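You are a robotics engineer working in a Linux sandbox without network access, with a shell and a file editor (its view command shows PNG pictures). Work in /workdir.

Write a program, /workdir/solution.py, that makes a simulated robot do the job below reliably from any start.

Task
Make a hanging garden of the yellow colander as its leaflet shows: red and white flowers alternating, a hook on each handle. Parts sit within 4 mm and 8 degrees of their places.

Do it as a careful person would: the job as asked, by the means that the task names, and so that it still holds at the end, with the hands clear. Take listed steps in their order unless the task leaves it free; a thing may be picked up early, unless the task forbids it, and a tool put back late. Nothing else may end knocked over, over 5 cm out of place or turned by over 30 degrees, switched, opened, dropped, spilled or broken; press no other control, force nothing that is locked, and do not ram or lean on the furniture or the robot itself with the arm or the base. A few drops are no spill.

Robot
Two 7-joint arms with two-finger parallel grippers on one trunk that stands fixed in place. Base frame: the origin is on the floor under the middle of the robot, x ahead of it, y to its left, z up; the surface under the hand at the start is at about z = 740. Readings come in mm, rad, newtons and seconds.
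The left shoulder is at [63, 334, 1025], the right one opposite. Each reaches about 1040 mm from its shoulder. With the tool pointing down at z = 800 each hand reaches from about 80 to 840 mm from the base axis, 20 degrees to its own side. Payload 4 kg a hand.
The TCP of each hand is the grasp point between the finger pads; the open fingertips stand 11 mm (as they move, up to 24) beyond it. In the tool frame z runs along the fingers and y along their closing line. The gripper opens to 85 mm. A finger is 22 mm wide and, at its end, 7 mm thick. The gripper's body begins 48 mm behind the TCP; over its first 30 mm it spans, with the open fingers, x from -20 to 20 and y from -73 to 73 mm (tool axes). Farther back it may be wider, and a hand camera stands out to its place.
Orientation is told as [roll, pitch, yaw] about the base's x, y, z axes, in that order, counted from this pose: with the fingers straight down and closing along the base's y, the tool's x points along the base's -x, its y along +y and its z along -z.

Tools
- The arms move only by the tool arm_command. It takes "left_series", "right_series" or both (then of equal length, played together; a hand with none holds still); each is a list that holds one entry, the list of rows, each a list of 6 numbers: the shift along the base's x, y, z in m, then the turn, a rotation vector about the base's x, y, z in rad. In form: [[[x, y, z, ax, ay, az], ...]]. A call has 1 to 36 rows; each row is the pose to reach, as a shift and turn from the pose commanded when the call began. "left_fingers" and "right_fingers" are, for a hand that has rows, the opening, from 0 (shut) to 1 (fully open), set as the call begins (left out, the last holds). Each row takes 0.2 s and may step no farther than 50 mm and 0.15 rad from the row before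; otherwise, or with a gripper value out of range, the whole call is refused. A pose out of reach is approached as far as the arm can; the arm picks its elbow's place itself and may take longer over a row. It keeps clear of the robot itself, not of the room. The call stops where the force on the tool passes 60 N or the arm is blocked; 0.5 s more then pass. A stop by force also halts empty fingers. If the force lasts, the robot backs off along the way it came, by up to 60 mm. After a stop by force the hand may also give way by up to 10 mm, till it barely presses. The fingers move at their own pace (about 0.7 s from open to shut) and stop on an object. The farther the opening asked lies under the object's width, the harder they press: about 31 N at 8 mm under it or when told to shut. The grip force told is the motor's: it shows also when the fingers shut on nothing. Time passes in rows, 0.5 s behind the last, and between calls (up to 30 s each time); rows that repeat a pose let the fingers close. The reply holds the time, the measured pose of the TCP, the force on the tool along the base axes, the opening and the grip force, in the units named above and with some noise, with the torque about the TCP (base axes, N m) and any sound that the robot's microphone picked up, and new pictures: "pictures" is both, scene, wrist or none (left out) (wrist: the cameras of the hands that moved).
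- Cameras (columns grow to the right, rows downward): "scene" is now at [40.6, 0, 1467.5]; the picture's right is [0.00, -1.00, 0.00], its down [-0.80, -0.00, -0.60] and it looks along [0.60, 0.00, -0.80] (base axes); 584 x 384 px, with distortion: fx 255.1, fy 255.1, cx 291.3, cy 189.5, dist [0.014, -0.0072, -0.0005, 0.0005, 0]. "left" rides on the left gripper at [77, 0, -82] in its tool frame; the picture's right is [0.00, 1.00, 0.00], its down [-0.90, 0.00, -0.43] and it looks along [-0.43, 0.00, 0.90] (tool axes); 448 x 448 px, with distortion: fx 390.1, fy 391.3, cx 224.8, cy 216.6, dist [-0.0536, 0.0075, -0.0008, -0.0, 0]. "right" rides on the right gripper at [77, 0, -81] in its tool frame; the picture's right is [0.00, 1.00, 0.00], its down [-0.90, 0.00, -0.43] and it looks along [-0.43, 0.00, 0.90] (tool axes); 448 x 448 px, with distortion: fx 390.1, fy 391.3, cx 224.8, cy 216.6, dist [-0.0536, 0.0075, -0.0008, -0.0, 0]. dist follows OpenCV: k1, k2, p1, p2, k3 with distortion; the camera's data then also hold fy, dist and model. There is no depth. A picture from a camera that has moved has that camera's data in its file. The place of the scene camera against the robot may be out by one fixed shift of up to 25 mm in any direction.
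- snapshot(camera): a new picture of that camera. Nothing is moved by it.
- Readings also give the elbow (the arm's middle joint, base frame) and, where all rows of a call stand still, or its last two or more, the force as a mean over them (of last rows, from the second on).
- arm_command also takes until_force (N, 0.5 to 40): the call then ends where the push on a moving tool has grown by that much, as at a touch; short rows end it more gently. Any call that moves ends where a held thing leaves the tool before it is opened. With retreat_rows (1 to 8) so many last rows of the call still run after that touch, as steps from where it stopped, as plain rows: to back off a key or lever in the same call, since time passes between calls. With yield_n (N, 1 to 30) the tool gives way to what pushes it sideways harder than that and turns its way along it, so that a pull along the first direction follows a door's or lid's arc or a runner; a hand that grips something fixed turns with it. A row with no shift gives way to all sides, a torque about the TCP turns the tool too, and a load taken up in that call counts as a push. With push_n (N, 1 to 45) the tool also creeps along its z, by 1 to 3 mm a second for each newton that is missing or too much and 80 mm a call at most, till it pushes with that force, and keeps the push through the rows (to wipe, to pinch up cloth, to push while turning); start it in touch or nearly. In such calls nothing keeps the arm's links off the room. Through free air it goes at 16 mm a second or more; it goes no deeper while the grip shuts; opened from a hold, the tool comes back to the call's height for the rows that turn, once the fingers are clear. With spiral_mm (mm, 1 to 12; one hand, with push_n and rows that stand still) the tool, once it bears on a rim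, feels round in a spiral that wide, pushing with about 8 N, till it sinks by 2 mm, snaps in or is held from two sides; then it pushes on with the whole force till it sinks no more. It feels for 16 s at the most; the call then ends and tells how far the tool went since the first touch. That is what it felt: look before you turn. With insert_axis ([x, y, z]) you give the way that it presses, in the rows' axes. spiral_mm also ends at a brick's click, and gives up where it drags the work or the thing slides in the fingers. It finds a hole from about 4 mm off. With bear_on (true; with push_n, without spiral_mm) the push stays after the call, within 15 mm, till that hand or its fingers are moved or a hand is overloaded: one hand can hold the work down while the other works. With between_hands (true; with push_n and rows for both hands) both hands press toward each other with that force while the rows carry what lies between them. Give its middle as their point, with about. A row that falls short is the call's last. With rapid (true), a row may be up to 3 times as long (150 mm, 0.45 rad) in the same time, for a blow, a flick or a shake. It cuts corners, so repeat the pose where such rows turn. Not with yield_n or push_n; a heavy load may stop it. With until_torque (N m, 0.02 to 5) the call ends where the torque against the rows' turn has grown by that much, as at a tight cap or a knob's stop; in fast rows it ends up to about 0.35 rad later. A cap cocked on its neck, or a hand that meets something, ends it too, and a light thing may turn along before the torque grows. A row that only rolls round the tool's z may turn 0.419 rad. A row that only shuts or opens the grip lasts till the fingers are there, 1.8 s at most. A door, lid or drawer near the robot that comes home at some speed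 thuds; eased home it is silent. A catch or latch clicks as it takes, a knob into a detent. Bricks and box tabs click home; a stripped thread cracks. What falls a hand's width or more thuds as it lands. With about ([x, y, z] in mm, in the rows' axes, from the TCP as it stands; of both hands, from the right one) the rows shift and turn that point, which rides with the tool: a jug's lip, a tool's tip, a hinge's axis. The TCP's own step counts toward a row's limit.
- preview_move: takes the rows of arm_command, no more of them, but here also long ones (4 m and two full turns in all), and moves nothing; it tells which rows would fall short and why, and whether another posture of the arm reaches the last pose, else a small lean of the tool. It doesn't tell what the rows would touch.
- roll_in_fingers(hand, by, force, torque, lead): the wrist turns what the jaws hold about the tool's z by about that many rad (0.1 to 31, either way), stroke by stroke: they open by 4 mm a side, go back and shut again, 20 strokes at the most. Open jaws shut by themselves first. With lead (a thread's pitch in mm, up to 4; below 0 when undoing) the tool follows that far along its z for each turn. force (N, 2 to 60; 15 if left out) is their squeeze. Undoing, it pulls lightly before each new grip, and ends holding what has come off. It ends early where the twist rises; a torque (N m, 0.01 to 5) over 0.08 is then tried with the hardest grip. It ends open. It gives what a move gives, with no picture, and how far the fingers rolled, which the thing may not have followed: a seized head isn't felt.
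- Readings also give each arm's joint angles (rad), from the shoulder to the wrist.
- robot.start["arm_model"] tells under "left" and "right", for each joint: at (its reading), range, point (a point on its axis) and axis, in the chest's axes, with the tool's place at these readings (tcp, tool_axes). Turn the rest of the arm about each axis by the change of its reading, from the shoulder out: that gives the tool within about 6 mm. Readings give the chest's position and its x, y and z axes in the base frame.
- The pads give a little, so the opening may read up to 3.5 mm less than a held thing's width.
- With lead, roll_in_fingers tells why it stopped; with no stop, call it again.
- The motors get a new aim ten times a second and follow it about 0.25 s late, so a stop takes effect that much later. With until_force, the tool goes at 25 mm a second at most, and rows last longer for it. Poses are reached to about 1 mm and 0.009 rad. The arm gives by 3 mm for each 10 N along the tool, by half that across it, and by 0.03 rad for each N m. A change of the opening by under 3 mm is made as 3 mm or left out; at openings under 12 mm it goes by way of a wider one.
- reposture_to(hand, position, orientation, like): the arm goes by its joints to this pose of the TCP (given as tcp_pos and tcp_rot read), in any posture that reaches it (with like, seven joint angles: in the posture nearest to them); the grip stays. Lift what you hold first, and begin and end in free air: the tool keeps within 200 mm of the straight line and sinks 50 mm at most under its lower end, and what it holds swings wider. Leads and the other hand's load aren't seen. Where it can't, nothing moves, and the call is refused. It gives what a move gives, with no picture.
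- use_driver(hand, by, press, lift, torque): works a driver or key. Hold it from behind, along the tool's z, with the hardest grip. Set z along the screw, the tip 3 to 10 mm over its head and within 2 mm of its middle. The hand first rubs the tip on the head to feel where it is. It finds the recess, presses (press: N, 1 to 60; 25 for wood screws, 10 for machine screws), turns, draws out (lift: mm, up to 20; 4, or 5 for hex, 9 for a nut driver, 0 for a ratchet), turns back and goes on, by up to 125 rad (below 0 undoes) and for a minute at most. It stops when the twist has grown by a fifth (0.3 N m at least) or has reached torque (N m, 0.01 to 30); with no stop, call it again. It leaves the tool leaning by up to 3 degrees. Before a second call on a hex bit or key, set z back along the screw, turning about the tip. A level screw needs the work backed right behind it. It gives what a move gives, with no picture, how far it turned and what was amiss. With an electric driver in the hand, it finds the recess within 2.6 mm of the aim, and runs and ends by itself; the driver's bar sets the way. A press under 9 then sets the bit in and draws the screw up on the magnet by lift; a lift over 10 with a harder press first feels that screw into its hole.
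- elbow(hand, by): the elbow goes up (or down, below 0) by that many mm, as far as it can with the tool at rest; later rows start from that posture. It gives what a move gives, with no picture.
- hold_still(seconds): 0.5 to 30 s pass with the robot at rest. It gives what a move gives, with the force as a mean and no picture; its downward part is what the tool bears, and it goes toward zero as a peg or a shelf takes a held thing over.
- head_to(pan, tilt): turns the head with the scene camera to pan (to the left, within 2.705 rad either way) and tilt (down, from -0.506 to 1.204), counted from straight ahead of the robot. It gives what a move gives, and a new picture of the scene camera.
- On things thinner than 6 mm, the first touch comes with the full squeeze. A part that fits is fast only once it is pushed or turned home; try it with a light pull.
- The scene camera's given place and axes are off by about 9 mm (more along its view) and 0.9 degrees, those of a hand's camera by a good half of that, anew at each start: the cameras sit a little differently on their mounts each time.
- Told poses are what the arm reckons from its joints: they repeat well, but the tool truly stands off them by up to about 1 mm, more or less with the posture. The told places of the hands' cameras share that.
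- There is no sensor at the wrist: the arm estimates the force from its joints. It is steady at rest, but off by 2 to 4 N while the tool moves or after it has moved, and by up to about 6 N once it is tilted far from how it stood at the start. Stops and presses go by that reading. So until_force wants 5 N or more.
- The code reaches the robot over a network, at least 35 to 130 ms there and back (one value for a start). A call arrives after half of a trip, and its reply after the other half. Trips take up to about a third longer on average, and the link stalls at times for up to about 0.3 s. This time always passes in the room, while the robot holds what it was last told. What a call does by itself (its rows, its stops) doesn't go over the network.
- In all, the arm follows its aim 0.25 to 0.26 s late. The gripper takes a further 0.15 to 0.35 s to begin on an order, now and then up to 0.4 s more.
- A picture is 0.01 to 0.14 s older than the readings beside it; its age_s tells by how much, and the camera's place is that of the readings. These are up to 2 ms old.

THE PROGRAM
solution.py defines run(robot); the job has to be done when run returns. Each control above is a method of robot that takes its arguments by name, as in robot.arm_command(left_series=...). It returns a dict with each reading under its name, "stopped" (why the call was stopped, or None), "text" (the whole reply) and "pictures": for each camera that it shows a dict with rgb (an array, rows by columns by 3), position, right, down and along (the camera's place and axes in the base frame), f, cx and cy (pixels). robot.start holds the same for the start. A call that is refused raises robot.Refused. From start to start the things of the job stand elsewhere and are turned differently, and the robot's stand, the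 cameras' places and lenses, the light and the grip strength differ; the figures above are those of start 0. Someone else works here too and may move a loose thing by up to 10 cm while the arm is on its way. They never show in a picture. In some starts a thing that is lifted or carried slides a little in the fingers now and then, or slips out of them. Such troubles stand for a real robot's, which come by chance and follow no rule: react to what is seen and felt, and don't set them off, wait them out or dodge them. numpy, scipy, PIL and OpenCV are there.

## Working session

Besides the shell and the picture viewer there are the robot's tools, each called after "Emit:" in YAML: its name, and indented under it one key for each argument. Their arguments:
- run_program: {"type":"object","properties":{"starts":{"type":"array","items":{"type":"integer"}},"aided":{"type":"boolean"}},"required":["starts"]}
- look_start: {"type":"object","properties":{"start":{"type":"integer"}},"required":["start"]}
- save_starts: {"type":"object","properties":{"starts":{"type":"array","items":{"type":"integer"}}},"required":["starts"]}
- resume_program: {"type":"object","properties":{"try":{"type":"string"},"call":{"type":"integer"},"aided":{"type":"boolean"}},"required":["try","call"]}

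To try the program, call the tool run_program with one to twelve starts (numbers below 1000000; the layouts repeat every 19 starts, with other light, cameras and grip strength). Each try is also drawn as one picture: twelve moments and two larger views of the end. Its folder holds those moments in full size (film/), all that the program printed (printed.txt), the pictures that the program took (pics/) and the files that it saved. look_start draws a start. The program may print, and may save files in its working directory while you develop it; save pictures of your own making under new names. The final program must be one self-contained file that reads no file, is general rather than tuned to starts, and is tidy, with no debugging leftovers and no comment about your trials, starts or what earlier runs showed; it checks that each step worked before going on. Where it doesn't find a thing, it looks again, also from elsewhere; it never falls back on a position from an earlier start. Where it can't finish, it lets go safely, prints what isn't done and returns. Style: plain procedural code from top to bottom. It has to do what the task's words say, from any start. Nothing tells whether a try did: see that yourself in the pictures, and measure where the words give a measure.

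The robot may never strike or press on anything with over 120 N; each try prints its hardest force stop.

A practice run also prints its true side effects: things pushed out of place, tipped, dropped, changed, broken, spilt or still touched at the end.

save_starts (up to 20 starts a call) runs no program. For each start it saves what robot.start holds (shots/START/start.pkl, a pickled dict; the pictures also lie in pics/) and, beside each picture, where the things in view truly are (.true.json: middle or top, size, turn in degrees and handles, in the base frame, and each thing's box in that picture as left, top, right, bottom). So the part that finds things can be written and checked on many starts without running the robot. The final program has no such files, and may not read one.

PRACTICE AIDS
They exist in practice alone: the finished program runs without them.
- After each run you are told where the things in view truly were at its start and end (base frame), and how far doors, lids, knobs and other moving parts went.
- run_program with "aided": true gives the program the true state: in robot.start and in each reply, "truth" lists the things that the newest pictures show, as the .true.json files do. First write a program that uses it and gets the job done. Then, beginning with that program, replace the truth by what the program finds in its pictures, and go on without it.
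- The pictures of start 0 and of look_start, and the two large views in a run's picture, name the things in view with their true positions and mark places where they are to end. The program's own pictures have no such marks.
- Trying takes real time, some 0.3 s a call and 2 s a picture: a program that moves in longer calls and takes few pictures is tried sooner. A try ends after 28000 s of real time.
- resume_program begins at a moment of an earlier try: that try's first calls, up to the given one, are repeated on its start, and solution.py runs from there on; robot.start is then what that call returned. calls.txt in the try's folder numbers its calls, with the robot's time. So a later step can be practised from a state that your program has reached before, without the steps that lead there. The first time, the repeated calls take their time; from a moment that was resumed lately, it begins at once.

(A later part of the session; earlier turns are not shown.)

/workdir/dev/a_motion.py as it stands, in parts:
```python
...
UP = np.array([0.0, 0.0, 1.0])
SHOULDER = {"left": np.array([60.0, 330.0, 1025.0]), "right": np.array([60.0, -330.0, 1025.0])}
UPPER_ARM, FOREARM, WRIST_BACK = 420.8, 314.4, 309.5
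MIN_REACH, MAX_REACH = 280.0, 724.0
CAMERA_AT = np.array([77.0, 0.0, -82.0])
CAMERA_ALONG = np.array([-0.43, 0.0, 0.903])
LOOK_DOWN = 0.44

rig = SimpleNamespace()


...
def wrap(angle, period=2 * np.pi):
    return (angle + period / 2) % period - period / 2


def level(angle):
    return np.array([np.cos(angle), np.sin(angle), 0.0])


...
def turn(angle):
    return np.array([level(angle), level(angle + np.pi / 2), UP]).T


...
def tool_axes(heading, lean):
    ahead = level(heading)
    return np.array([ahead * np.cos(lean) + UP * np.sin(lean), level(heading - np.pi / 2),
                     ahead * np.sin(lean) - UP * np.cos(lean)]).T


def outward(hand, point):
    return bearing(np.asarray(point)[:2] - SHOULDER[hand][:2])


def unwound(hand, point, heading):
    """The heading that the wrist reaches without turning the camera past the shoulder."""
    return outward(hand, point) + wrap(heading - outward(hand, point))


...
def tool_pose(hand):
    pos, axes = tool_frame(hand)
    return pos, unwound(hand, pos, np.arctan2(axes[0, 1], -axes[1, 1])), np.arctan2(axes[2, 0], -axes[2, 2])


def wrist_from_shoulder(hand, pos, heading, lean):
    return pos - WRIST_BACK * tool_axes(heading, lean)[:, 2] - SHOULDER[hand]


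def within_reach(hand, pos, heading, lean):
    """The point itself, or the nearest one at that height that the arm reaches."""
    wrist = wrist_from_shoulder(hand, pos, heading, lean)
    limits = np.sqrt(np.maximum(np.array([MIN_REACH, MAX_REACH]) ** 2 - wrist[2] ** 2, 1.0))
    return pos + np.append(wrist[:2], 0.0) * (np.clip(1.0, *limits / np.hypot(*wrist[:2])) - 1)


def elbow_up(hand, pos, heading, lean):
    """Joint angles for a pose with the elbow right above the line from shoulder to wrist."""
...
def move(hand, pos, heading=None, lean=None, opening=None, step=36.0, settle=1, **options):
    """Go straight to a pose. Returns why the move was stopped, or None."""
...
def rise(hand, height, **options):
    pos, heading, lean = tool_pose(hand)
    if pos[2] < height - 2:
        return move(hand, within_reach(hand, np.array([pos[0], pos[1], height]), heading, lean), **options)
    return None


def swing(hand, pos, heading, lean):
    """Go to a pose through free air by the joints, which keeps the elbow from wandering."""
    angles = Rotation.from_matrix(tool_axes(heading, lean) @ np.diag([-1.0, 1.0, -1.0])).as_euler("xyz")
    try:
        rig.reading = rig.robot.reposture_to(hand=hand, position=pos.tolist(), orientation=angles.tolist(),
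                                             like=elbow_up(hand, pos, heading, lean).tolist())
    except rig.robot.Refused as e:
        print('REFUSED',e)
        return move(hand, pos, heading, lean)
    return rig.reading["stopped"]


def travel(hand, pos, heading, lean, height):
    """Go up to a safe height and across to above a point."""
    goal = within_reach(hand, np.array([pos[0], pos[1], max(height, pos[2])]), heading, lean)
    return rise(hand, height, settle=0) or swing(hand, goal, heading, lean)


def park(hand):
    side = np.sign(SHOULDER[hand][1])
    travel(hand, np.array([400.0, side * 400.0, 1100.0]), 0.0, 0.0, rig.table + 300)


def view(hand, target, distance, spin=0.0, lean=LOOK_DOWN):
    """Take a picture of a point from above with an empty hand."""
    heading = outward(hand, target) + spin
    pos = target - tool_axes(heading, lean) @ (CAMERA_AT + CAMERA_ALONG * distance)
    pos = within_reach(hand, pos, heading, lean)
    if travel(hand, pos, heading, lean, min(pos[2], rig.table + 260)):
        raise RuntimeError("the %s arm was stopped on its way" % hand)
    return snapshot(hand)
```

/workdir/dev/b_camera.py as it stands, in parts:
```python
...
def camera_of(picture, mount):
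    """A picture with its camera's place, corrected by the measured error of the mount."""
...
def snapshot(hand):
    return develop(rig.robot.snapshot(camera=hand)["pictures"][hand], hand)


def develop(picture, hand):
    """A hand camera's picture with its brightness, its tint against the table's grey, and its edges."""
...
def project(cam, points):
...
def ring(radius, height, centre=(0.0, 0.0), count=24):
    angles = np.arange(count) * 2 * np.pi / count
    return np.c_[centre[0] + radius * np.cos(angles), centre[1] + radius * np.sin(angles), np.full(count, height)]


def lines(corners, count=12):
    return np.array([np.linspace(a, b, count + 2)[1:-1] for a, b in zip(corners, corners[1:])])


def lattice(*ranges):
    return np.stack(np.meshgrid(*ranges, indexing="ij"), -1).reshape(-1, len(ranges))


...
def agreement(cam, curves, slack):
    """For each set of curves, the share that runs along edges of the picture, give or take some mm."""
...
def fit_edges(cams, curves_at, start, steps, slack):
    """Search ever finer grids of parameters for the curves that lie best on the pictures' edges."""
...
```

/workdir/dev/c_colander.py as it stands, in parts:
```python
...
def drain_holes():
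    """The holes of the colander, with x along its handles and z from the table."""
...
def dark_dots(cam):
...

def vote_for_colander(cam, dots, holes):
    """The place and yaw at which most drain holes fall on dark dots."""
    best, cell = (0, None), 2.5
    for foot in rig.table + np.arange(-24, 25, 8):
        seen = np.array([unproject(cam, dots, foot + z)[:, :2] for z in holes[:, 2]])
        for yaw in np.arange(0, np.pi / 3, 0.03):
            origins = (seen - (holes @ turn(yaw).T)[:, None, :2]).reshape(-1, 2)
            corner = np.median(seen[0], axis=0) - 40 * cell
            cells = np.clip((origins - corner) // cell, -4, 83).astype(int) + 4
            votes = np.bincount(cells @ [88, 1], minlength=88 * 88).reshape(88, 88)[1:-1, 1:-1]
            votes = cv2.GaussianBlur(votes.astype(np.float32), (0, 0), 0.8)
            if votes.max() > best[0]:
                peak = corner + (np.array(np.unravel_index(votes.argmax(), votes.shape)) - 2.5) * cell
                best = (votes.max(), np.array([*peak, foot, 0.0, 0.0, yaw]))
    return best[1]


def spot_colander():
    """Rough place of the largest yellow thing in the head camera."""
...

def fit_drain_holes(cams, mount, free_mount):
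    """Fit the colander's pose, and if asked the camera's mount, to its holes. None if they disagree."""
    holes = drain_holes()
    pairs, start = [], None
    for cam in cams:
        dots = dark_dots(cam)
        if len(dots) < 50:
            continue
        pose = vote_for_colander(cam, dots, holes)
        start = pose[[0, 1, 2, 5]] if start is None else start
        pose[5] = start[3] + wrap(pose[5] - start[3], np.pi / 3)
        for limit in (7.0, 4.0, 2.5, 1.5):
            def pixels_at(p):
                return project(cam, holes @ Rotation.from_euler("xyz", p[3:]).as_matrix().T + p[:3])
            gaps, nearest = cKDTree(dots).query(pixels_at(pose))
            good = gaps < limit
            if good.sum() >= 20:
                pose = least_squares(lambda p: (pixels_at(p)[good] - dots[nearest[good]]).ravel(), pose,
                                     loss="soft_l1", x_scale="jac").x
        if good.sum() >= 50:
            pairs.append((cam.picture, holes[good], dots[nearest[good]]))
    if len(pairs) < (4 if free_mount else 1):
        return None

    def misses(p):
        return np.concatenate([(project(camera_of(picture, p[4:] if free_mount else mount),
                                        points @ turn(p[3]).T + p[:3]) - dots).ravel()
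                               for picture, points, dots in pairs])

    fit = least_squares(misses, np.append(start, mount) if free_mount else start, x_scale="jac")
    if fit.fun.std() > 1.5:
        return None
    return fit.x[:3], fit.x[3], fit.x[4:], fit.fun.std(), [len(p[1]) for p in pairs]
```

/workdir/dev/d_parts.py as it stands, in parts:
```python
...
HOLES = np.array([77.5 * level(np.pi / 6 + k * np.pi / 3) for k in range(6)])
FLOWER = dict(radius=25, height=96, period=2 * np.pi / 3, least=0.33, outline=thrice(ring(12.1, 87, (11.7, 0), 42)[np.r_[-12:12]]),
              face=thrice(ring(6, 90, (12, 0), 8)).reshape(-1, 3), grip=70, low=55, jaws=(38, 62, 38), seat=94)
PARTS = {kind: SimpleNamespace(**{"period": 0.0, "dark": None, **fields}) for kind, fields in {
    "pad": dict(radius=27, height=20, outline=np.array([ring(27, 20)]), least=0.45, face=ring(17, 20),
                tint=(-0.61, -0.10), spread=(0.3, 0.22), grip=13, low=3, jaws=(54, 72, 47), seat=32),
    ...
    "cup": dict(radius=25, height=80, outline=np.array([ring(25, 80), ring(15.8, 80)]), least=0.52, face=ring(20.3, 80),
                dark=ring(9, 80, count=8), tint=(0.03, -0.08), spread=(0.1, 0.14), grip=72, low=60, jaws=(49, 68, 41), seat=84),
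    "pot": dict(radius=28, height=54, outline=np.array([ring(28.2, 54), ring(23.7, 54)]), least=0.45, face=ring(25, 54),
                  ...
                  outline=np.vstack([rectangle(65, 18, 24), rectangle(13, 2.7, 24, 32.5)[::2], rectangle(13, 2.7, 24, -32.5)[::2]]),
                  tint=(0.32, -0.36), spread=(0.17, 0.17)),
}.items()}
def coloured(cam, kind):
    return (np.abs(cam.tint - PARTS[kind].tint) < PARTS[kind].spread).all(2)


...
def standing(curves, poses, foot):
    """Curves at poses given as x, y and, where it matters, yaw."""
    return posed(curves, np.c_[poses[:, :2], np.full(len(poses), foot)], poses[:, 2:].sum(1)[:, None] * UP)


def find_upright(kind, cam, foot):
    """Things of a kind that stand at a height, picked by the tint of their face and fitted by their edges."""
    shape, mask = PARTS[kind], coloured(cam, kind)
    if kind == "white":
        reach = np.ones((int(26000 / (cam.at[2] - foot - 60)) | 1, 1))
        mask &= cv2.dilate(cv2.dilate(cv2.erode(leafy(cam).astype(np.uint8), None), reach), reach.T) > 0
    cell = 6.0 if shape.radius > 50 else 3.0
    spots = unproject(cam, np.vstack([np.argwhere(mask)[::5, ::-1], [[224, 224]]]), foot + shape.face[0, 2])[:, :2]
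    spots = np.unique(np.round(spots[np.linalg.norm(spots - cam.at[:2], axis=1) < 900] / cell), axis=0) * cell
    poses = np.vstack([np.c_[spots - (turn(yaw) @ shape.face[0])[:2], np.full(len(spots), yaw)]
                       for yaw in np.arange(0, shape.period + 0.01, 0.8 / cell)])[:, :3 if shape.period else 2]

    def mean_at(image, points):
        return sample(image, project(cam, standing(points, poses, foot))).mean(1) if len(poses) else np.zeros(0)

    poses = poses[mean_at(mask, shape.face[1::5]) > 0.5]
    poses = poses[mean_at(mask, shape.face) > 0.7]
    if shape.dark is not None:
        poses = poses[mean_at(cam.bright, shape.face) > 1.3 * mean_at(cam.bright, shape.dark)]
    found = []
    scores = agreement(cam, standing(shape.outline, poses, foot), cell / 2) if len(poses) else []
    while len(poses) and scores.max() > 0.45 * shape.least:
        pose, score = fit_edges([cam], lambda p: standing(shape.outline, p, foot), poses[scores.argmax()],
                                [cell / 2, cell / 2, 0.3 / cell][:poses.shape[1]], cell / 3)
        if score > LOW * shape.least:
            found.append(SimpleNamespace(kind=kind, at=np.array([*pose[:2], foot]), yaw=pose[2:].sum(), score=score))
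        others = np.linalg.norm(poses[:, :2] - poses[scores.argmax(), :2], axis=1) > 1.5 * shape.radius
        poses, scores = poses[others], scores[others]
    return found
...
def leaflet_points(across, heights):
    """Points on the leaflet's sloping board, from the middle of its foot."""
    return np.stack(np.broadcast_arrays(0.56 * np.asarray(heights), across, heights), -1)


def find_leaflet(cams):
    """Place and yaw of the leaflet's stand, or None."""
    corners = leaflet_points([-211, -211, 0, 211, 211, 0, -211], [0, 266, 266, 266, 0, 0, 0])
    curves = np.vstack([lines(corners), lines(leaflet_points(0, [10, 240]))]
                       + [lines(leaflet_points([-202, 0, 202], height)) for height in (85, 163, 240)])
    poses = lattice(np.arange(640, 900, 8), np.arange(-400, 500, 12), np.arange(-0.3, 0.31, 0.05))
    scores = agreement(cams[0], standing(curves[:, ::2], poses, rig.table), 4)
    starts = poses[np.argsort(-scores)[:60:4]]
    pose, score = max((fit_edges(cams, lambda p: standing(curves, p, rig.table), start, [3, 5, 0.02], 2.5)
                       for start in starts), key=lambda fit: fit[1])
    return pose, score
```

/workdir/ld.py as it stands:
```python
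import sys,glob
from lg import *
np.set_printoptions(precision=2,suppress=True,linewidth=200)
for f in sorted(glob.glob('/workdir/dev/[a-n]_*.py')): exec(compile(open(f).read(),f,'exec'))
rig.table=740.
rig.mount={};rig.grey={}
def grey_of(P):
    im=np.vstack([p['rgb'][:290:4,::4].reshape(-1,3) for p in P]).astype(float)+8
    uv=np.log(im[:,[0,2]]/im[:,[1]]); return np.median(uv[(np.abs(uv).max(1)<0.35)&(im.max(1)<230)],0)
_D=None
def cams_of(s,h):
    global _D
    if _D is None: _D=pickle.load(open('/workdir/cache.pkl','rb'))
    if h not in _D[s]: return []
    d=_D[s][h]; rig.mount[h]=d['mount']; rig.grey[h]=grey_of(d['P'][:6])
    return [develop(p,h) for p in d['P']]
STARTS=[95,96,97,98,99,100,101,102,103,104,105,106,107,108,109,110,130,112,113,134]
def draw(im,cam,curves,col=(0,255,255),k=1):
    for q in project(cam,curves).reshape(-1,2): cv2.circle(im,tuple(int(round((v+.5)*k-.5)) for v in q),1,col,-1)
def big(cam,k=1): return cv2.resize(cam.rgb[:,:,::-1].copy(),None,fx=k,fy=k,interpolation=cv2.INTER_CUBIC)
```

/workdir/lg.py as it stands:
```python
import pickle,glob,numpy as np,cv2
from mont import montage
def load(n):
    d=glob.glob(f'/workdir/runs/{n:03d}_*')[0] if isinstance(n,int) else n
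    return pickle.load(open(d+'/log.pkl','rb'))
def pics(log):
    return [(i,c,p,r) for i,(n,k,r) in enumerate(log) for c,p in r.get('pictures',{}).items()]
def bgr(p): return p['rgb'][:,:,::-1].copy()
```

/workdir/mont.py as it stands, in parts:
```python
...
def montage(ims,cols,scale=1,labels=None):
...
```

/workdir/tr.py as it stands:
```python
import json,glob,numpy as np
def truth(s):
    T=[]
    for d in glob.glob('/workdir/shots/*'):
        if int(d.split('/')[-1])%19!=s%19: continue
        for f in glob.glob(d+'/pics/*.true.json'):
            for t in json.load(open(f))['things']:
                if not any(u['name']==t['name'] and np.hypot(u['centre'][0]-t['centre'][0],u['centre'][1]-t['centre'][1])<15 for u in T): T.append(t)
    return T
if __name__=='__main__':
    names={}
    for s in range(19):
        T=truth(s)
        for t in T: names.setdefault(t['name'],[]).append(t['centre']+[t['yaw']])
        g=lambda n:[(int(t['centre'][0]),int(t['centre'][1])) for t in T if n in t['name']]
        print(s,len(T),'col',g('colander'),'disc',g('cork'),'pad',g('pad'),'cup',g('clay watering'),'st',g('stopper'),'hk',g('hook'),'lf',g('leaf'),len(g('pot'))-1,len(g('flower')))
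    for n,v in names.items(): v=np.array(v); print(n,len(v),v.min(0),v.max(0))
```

```bash
cd /workdir; cat > t3.py <<'E'
from ld import *
res=pickle.load(open('res.pkl','rb'))
ims=[];lab=[]
for s in (95,97,101,107,134,130):
    C=cams_of(s,'right')
    for i in (7,8):
        cam=C[i];im=big(cam,1)
        m=coloured(cam,'block');im2=im.copy();im2[m]=(255,0,255)
        for r in res:
            if r[:4]==(s,'right',i,'block'): draw(im,cam,standing(PARTS['block'].outline,np.array([[*r[4][:2],r[5]]]),740.));print(s,i,r[6])
        ims.append(im);lab.append(f'{s} {i}')
    ims.append(im2);lab.append('')
cv2.imwrite('v/a.png',montage(ims,6,.7,lab))
E
python - < t3.py
```

```text
130 7 0.4532774500667989
130 8 0.5737878684853509
```

View /workdir/v/a.png

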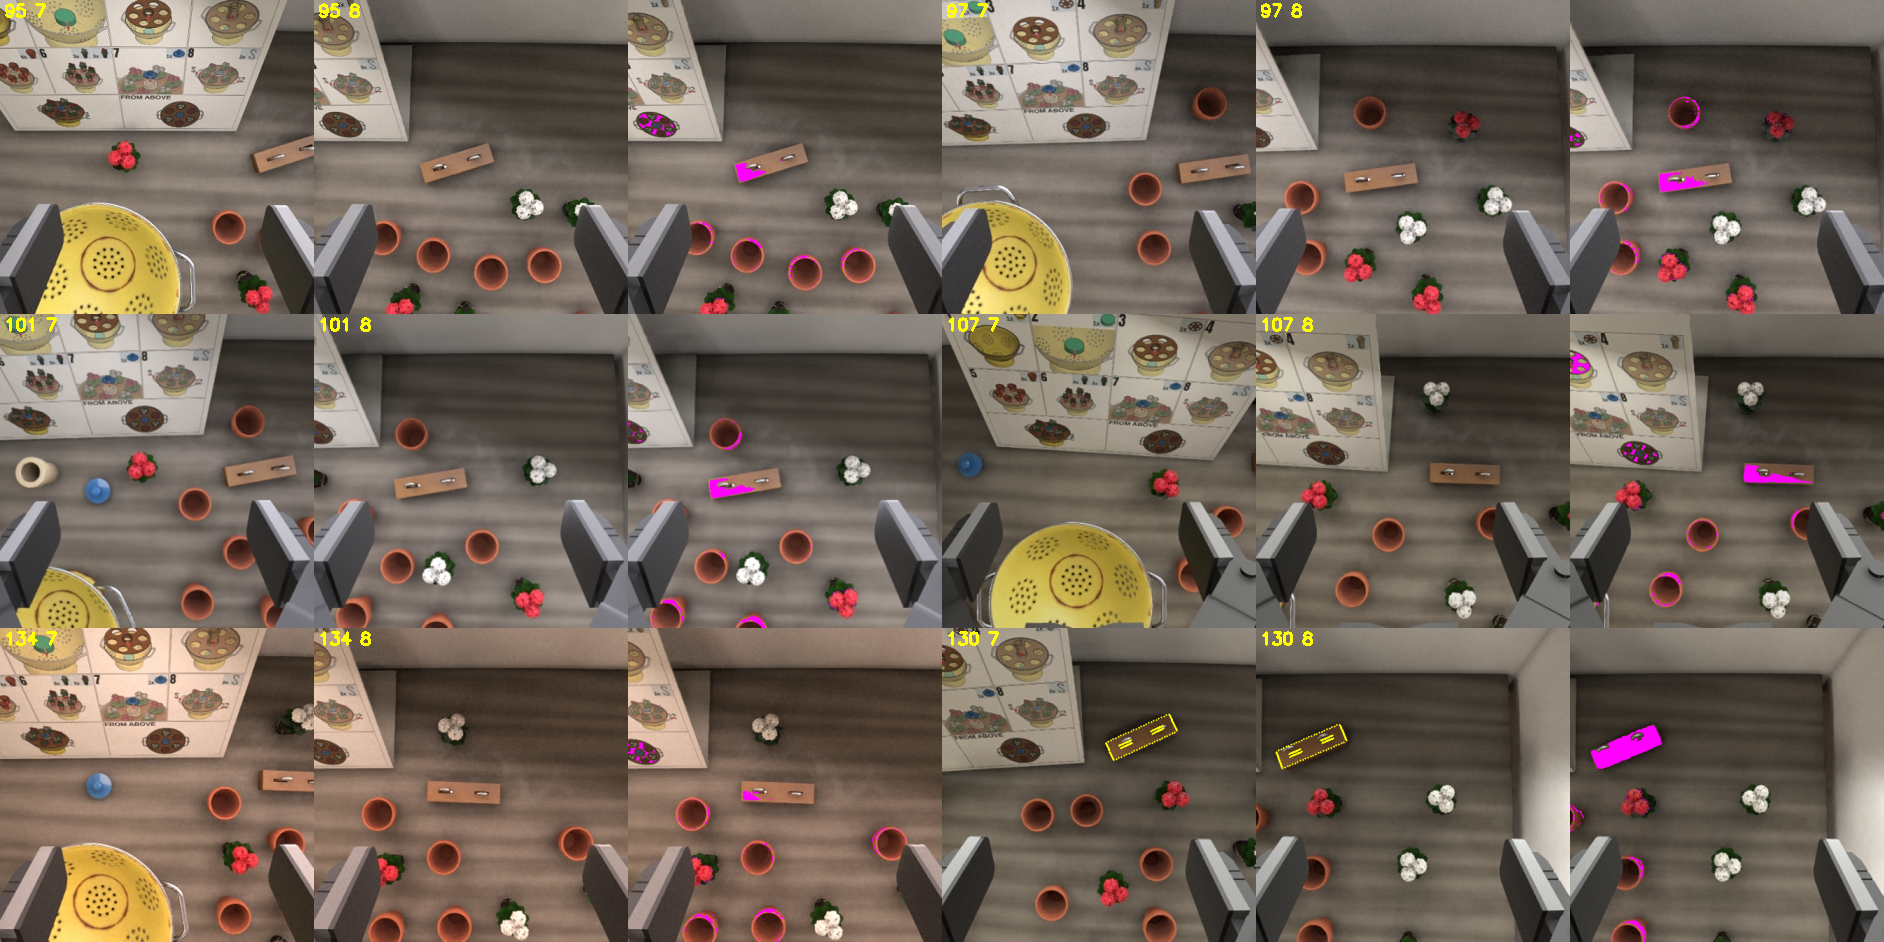

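```bash
cd /workdir; python - <<'E'
s=open('dev/d_parts.py').read()
s=s.replace('tint=(0.32, -0.36), spread=(0.17, 0.17)','tint=(0.3, -0.3), spread=(0.19, 0.25)')
s=s.replace('grip=72, low=60, jaws=(49, 68, 41)','grip=73, low=63, jaws=(50, 68, 41)').replace('least=0.33','least=0.4')
s=s.replace('LOW * shape.least','shape.least').replace('LOW=1\n','')
s=s[:s.index('def find_leaflet')]+'''def find_leaflet(cam):
    """Points all over the leaflet's stand, or None if it is not in the picture."""
    corners = leaflet_points([-211, -211, 0, 211, 211, 0, -211], [0, 266, 266, 266, 0, 0, 0])
    curves = np.vstack([lines(corners), lines(leaflet_points(0, [10, 240]))]
                       + [lines(leaflet_points([-202, 0, 202], height)) for height in (85, 163, 240)])
    poses = lattice(np.arange(640, 900, 8), np.arange(-400, 500, 12), np.arange(-0.3, 0.31, 0.05))
    scores = agreement(cam, standing(curves[:, ::2], poses, rig.table), 4)
    pose, score = max((fit_edges([cam], lambda p: standing(curves, p, rig.table), start, [3, 5, 0.02], 2.5)
                       for start in poses[np.argsort(-scores)[:60:4]]), key=lambda fit: fit[1])
    if score < 0.3:
        return None
    board = leaflet_points(*lattice(np.linspace(-212, 212, 31), np.linspace(0, 266, 23)).T)
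    sides = lattice(np.linspace(0, 196, 15), [-212, 212], np.linspace(0, 266, 20))
    return standing(np.vstack([board, sides[sides[:, 0] >= 0.56 * sides[:, 2]]]), pose[None], rig.table)[0]
'''
open('dev/d_parts.py','w').write(s)

s=open('dev/a_motion.py').read()
s=s.replace("""    except rig.robot.Refused as e:
        print('REFUSED',e)
""","""    except rig.robot.Refused:
        log('REFUSED', hand, pos, heading, lean)  #DEV
""")
open('dev/a_motion.py','w').write(s)
E
cat > t6.py <<'E'
from ld import *
# sag of joint-space moves
def fk(hand,q):
    side=np.sign(SHOULDER[hand][1])
    R=Rotation.from_euler('ZY',[-side*q[0],q[1]]).as_matrix();p=SHOULDER[hand]+R[:,2]*UPPER_ARM
    R=R@Rotation.from_euler('Y',q[3]).as_matrix();p=p+R[:,2]*FOREARM
    R=R@Rotation.from_euler('ZY',[side*q[4],q[5]]).as_matrix()
    return p+R[:,2]*WRIST_BACK,R[:,2]
rng=np.random.default_rng(0);out=[]
for i in range(600):
    a=np.array([rng.uniform(310,880),rng.uniform(-650,30),980]);b=np.array([rng.uniform(380,680),rng.uniform(-180,280),980]);l=rng.uniform(0,.6)
    ha,hb=outward('right',a)+rng.uniform(-1,1),outward('right',b)+rng.uniform(-1,1)
    a,b=within_reach('right',a,ha,l),within_reach('right',b,hb,l)
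    qa,qb=elbow_up('right',a,ha,l),elbow_up('right',b,hb,l)
    P=np.array([fk('right',qa+(qb-qa)*s)[0] for s in np.linspace(0,1,21)])
    assert np.linalg.norm(P[0]-a)<1
    d=(b-a)/np.linalg.norm(b-a);lat=np.linalg.norm(np.cross(P-a,d),axis=1).max()
    out.append((980-P[:,2].min(),P[:,2].max()-980,lat,max(P[:,0].max()-max(a[0],b[0]),0),np.abs(qa-qb).max()))
print(np.percentile(out,[50,90,99,100],axis=0))
E
python - < t6.py
```

```text
[[  0.     2.21  42.74   0.     1.14]
 [  8.64  18.78 116.78  49.18   1.9 ]
 [ 34.22  44.86 169.67 113.58   2.73]
 [ 46.84  73.54 191.87 157.13   3.46]]
```

```bash
cd /workdir; python - <<'E'
s=open('dev/a_motion.py').read()
a=s.index('def swing(');b=s.index('def park(')
s=s[:a]+'''def swing(hand, pos, heading, lean):
    """Cross free air by the joints, which keeps the elbow up, in short legs, which keep the way straight."""
    start, goal = np.hstack(tool_pose(hand)), np.hstack([pos, unwound(hand, pos, heading), lean])
    legs = int(max(np.linalg.norm((goal - start)[:3]) / 300, abs(goal - start)[3] / 2.2)) + 1
    for leg in np.linspace(start, goal, legs + 1)[1:]:
        pose = within_reach(hand, leg[:3], *leg[3:]), *leg[3:]
        angles = Rotation.from_matrix(tool_axes(*leg[3:]) @ np.diag([-1.0, 1.0, -1.0])).as_euler("xyz")
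        try:
            rig.reading = rig.robot.reposture_to(hand=hand, position=pose[0].tolist(), orientation=angles.tolist(),
                                                 like=elbow_up(hand, *pose).tolist())
        except rig.robot.Refused:
            log('REFUSED', hand, pose)  #DEV
            move(hand, *pose)
        if rig.reading["stopped"]:
            return rig.reading["stopped"]
    return None


def travel(hand, pos, heading, lean, height):
    """Go up to a safe height and across to above a point."""
    goal = within_reach(hand, np.array([pos[0], pos[1], max(height, pos[2])]), heading, lean)
    return rise(hand, height, settle=0) or swing(hand, goal, heading, lean)


def reaches(hand, pos, heading, lean):
    limits = np.array(rig.robot.start["arm_model"][hand]["range"])
    angles = elbow_up(hand, pos, heading, lean)
    return (MIN_REACH <= np.linalg.norm(wrist_from_shoulder(hand, pos, heading, lean)) <= MAX_REACH
            and (angles > limits[:, 0] + 0.06).all() and (angles < limits[:, 1] - 0.06).all())


def park(hand):
    if hand in rig.out:
        travel(hand, np.array([400.0, np.sign(SHOULDER[hand][1]) * 400.0, 1100.0]), 0.0, 0.0, rig.table + 300)
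        rig.out.remove(hand)


def take_turn(hand):
    """Clear the table for one hand."""
    park(OTHER[hand])
    rig.out.add(hand)


def view(hand, target, distance, spin=0.0, lean=LOOK_DOWN):
    """Take a picture of a point from above with an empty hand."""
    take_turn(hand)
    heading = outward(hand, target) + spin
    pos = target - tool_axes(heading, lean) @ (CAMERA_AT + CAMERA_ALONG * distance)
    pos = within_reach(hand, pos, heading, lean)
    if travel(hand, pos, heading, lean, min(pos[2], rig.table + 260)):
        raise RuntimeError("the %s arm was stopped on its way" % hand)
    return snapshot(hand)
'''
s=s.replace('UPPER_ARM, FOREARM, WRIST_BACK =','OTHER = {"left": "right", "right": "left"}\nUPPER_ARM, FOREARM, WRIST_BACK =')
s=s.replace('rig = SimpleNamespace()','rig = SimpleNamespace()\njob = SimpleNamespace()')
open('dev/a_motion.py','w').write(s)

s=open('dev/c_colander.py').read()
a=s.index('def fit_drain_holes')
s=s[:a]+'''def fit_drain_holes(cams, mount, free_mount):
    """The colander's place and yaw, and if asked the camera's mount, from its holes. None if they disagree."""
    holes, enough = drain_holes(), 50 if free_mount else 20
    pairs, start = [], None
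    for cam in cams:
        dots = dark_dots(cam)
        if len(dots) < enough:
            continue
        pose = vote_for_colander(cam, dots, holes, np.arange(-24, 25, 8) if free_mount else [0])
        start = pose[[0, 1, 2, 5]] if start is None else start
        pose[5] = start[3] + wrap(pose[5] - start[3], np.pi / 3)
        for limit in (7.0, 4.0, 2.5, 1.5):
            def pixels_at(p):
                return project(cam, holes @ Rotation.from_euler("xyz", p[3:]).as_matrix().T + p[:3])
            gaps, nearest = cKDTree(dots).query(pixels_at(pose))
            good = gaps < limit
            if good.sum() >= 15:
                pose = least_squares(lambda p: (pixels_at(p)[good] - dots[nearest[good]]).ravel(), pose,
                                     loss="soft_l1", x_scale="jac").x
        if good.sum() >= max(enough, 0.4 * len(dots)):
            pairs.append((cam.picture, holes[good], dots[nearest[good]]))
    if len(pairs) < (4 if free_mount else 1):
        return None

    def misses(p):
        return np.concatenate([(project(camera_of(picture, p[4:] if free_mount else mount),
                                        points @ turn(p[3]).T + p[:3]) - dots).ravel()
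                               for picture, points, dots in pairs])

    fit = least_squares(misses, np.append(start, mount) if free_mount else start, x_scale="jac")
    return (fit.x[:3], fit.x[3], fit.x[4:]) if fit.fun.std() < 1.5 else None


def calibrate(hand):
    """Measure a hand camera's mount and grey on the colander. Returns the colander's place, yaw and pictures."""
    for _ in range(4):
        park("left")
        park("right")
        middle = spot_colander() + 30 * UP
        side = np.sign(SHOULDER[hand][1])
        cams = [view(hand, middle, distance, side * spin, lean) for distance, spin, lean in
                ((400, 0, 0.44), (290, -1.4, 0.44), (270, -0.5, 0.05), (290, 0, 0.8), (270, 0.6, 0.1), (290, 1.5, 0.44))]
        fit = fit_drain_holes(cams, np.zeros(6), True)
        if fit:
            colours = np.vstack([cam.rgb[:290:4, ::4].reshape(-1, 3) for cam in cams]) + 8.0
            tints = np.log(colours[:, [0, 2]] / colours[:, [1]])
            rig.grey[hand] = np.median(tints[(np.abs(tints).max(1) < 0.35) & (colours.max(1) < 230)], 0)
            rig.mount[hand] = fit[2]
            return fit[0], fit[1], [develop(cam.picture, hand) for cam in cams]
    raise RuntimeError("the colander could not be measured")


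def handle_edges():
    """Both edges of each handle's bar and legs, as seen from above."""
    one = np.vstack([lines(np.array([(118.0, -40.0 - e, 126.0), (136.6 + e, -27 - e / 2, 126.0), (136.6 + e, 27 + e / 2, 126.0),
                                     (118.0, 40.0 + e, 126.0)]), 24) for e in (-3.7, 3.7)])
    return np.vstack([one, one @ turn(np.pi).T])


def measure_colander():
    """Calibrate both hands, and find the table's height and the colander with its handles."""
    first = calibrate("right")[0]
    place, yaw, cams = calibrate("left")
    rig.table = (first[2] + place[2]) / 2
    poses = np.array([(*place[:2], yaw + k * np.pi / 3) for k in range(3)])
    scores = sum(agreement(cam, standing(handle_edges(), poses, rig.table), 1.5) for cam in cams)
    job.at, job.yaw = np.array([*place[:2], rig.table]), poses[scores.argmax(), 2]
    log('colander', job.at, np.degrees(job.yaw), scores)  #DEV
'''
s=s.replace('def vote_for_colander(cam, dots, holes):','def vote_for_colander(cam, dots, holes, heights):').replace('rig.table + np.arange(-24, 25, 8):','rig.table + np.array(heights):')
open('dev/c_colander.py','w').write(s)
E
cat > t7.py <<'E'
from ld import *
import ld
from tr import truth
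ims=[]
for s in STARTS:
    C=cams_of(s,'right')[:6]
    f=fit_drain_holes(C,np.zeros(6),True)
    place,yaw=f[:2]
    poses = np.array([(*place[:2], yaw + k * np.pi / 3) for k in range(3)])
    scores = sum(agreement(cam, standing(handle_edges(), poses, place[2]), 1.5) for cam in C)
    t=[t for t in truth(s) if 'colander' in t['name']][0]
    print(s,scores,wrap(np.degrees(poses[scores.argmax(),2])-t['yaw'],180).round(1))
    if s in(95,99,104):
      for cam in C[1:3]+C[4:]:
        k=5;im=big(cam,k);p=poses[scores.argmax()];draw(im,cam,standing(np.vstack([handle_edges(),[ring(121,130),ring(117,130)]]),p[None],place[2]),(0,0,255),k)
        im=cv2.copyMakeBorder(im,400,400,400,400,0)
        u=min((project(cam,place+sd*130*level(p[2])+126*UP) for sd in (1,-1)),key=lambda u:np.linalg.norm(u-[224,150]));u=np.clip((u*k).astype(int)+400,400,2640)
        ims.append(im[u[1]-400:u[1]+400,u[0]-400:u[0]+400])
cv2.imwrite('v/a.png',montage(ims,4,.6))
E
sed -i 's/^rig.table=740./rig.table=740.\nlog=lambda *a:None/' ld.py; python - < t7.py
```

```text
95 [0.12 1.59 0.14] -0.4
96 [0.08 2.   0.19] -0.4
97 [2.33 0.13 0.05] -0.0
98 [0.18 2.2  0.08] -0.6
99 [ 2.23 -0.07  0.07] 0.6
100 [0.03 0.06 2.2 ] 1.3
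101 [0.06 1.88 0.06] -0.2
102 [0.08 1.76 0.09] 0.4
103 [0.16 1.99 0.03] -0.4
104 [0.   0.12 1.69] -0.3
105 [1.72 0.1  0.04] 0.4
106 [0.04 0.01 1.65] -0.8
107 [0.13 1.93 0.21] 0.9
108 [0.04 1.52 0.17] 0.6
109 [0.18 0.1  2.19] 0.9
110 [ 1.8  -0.04  0.2 ] 0.3
130 [0.16 0.12 1.66] -0.3
112 [0.07 0.13 2.  ] 0.0
113 [ 1.8   0.06 -0.02] 2.3
134 [0.07 1.48 0.16] -0.1
```

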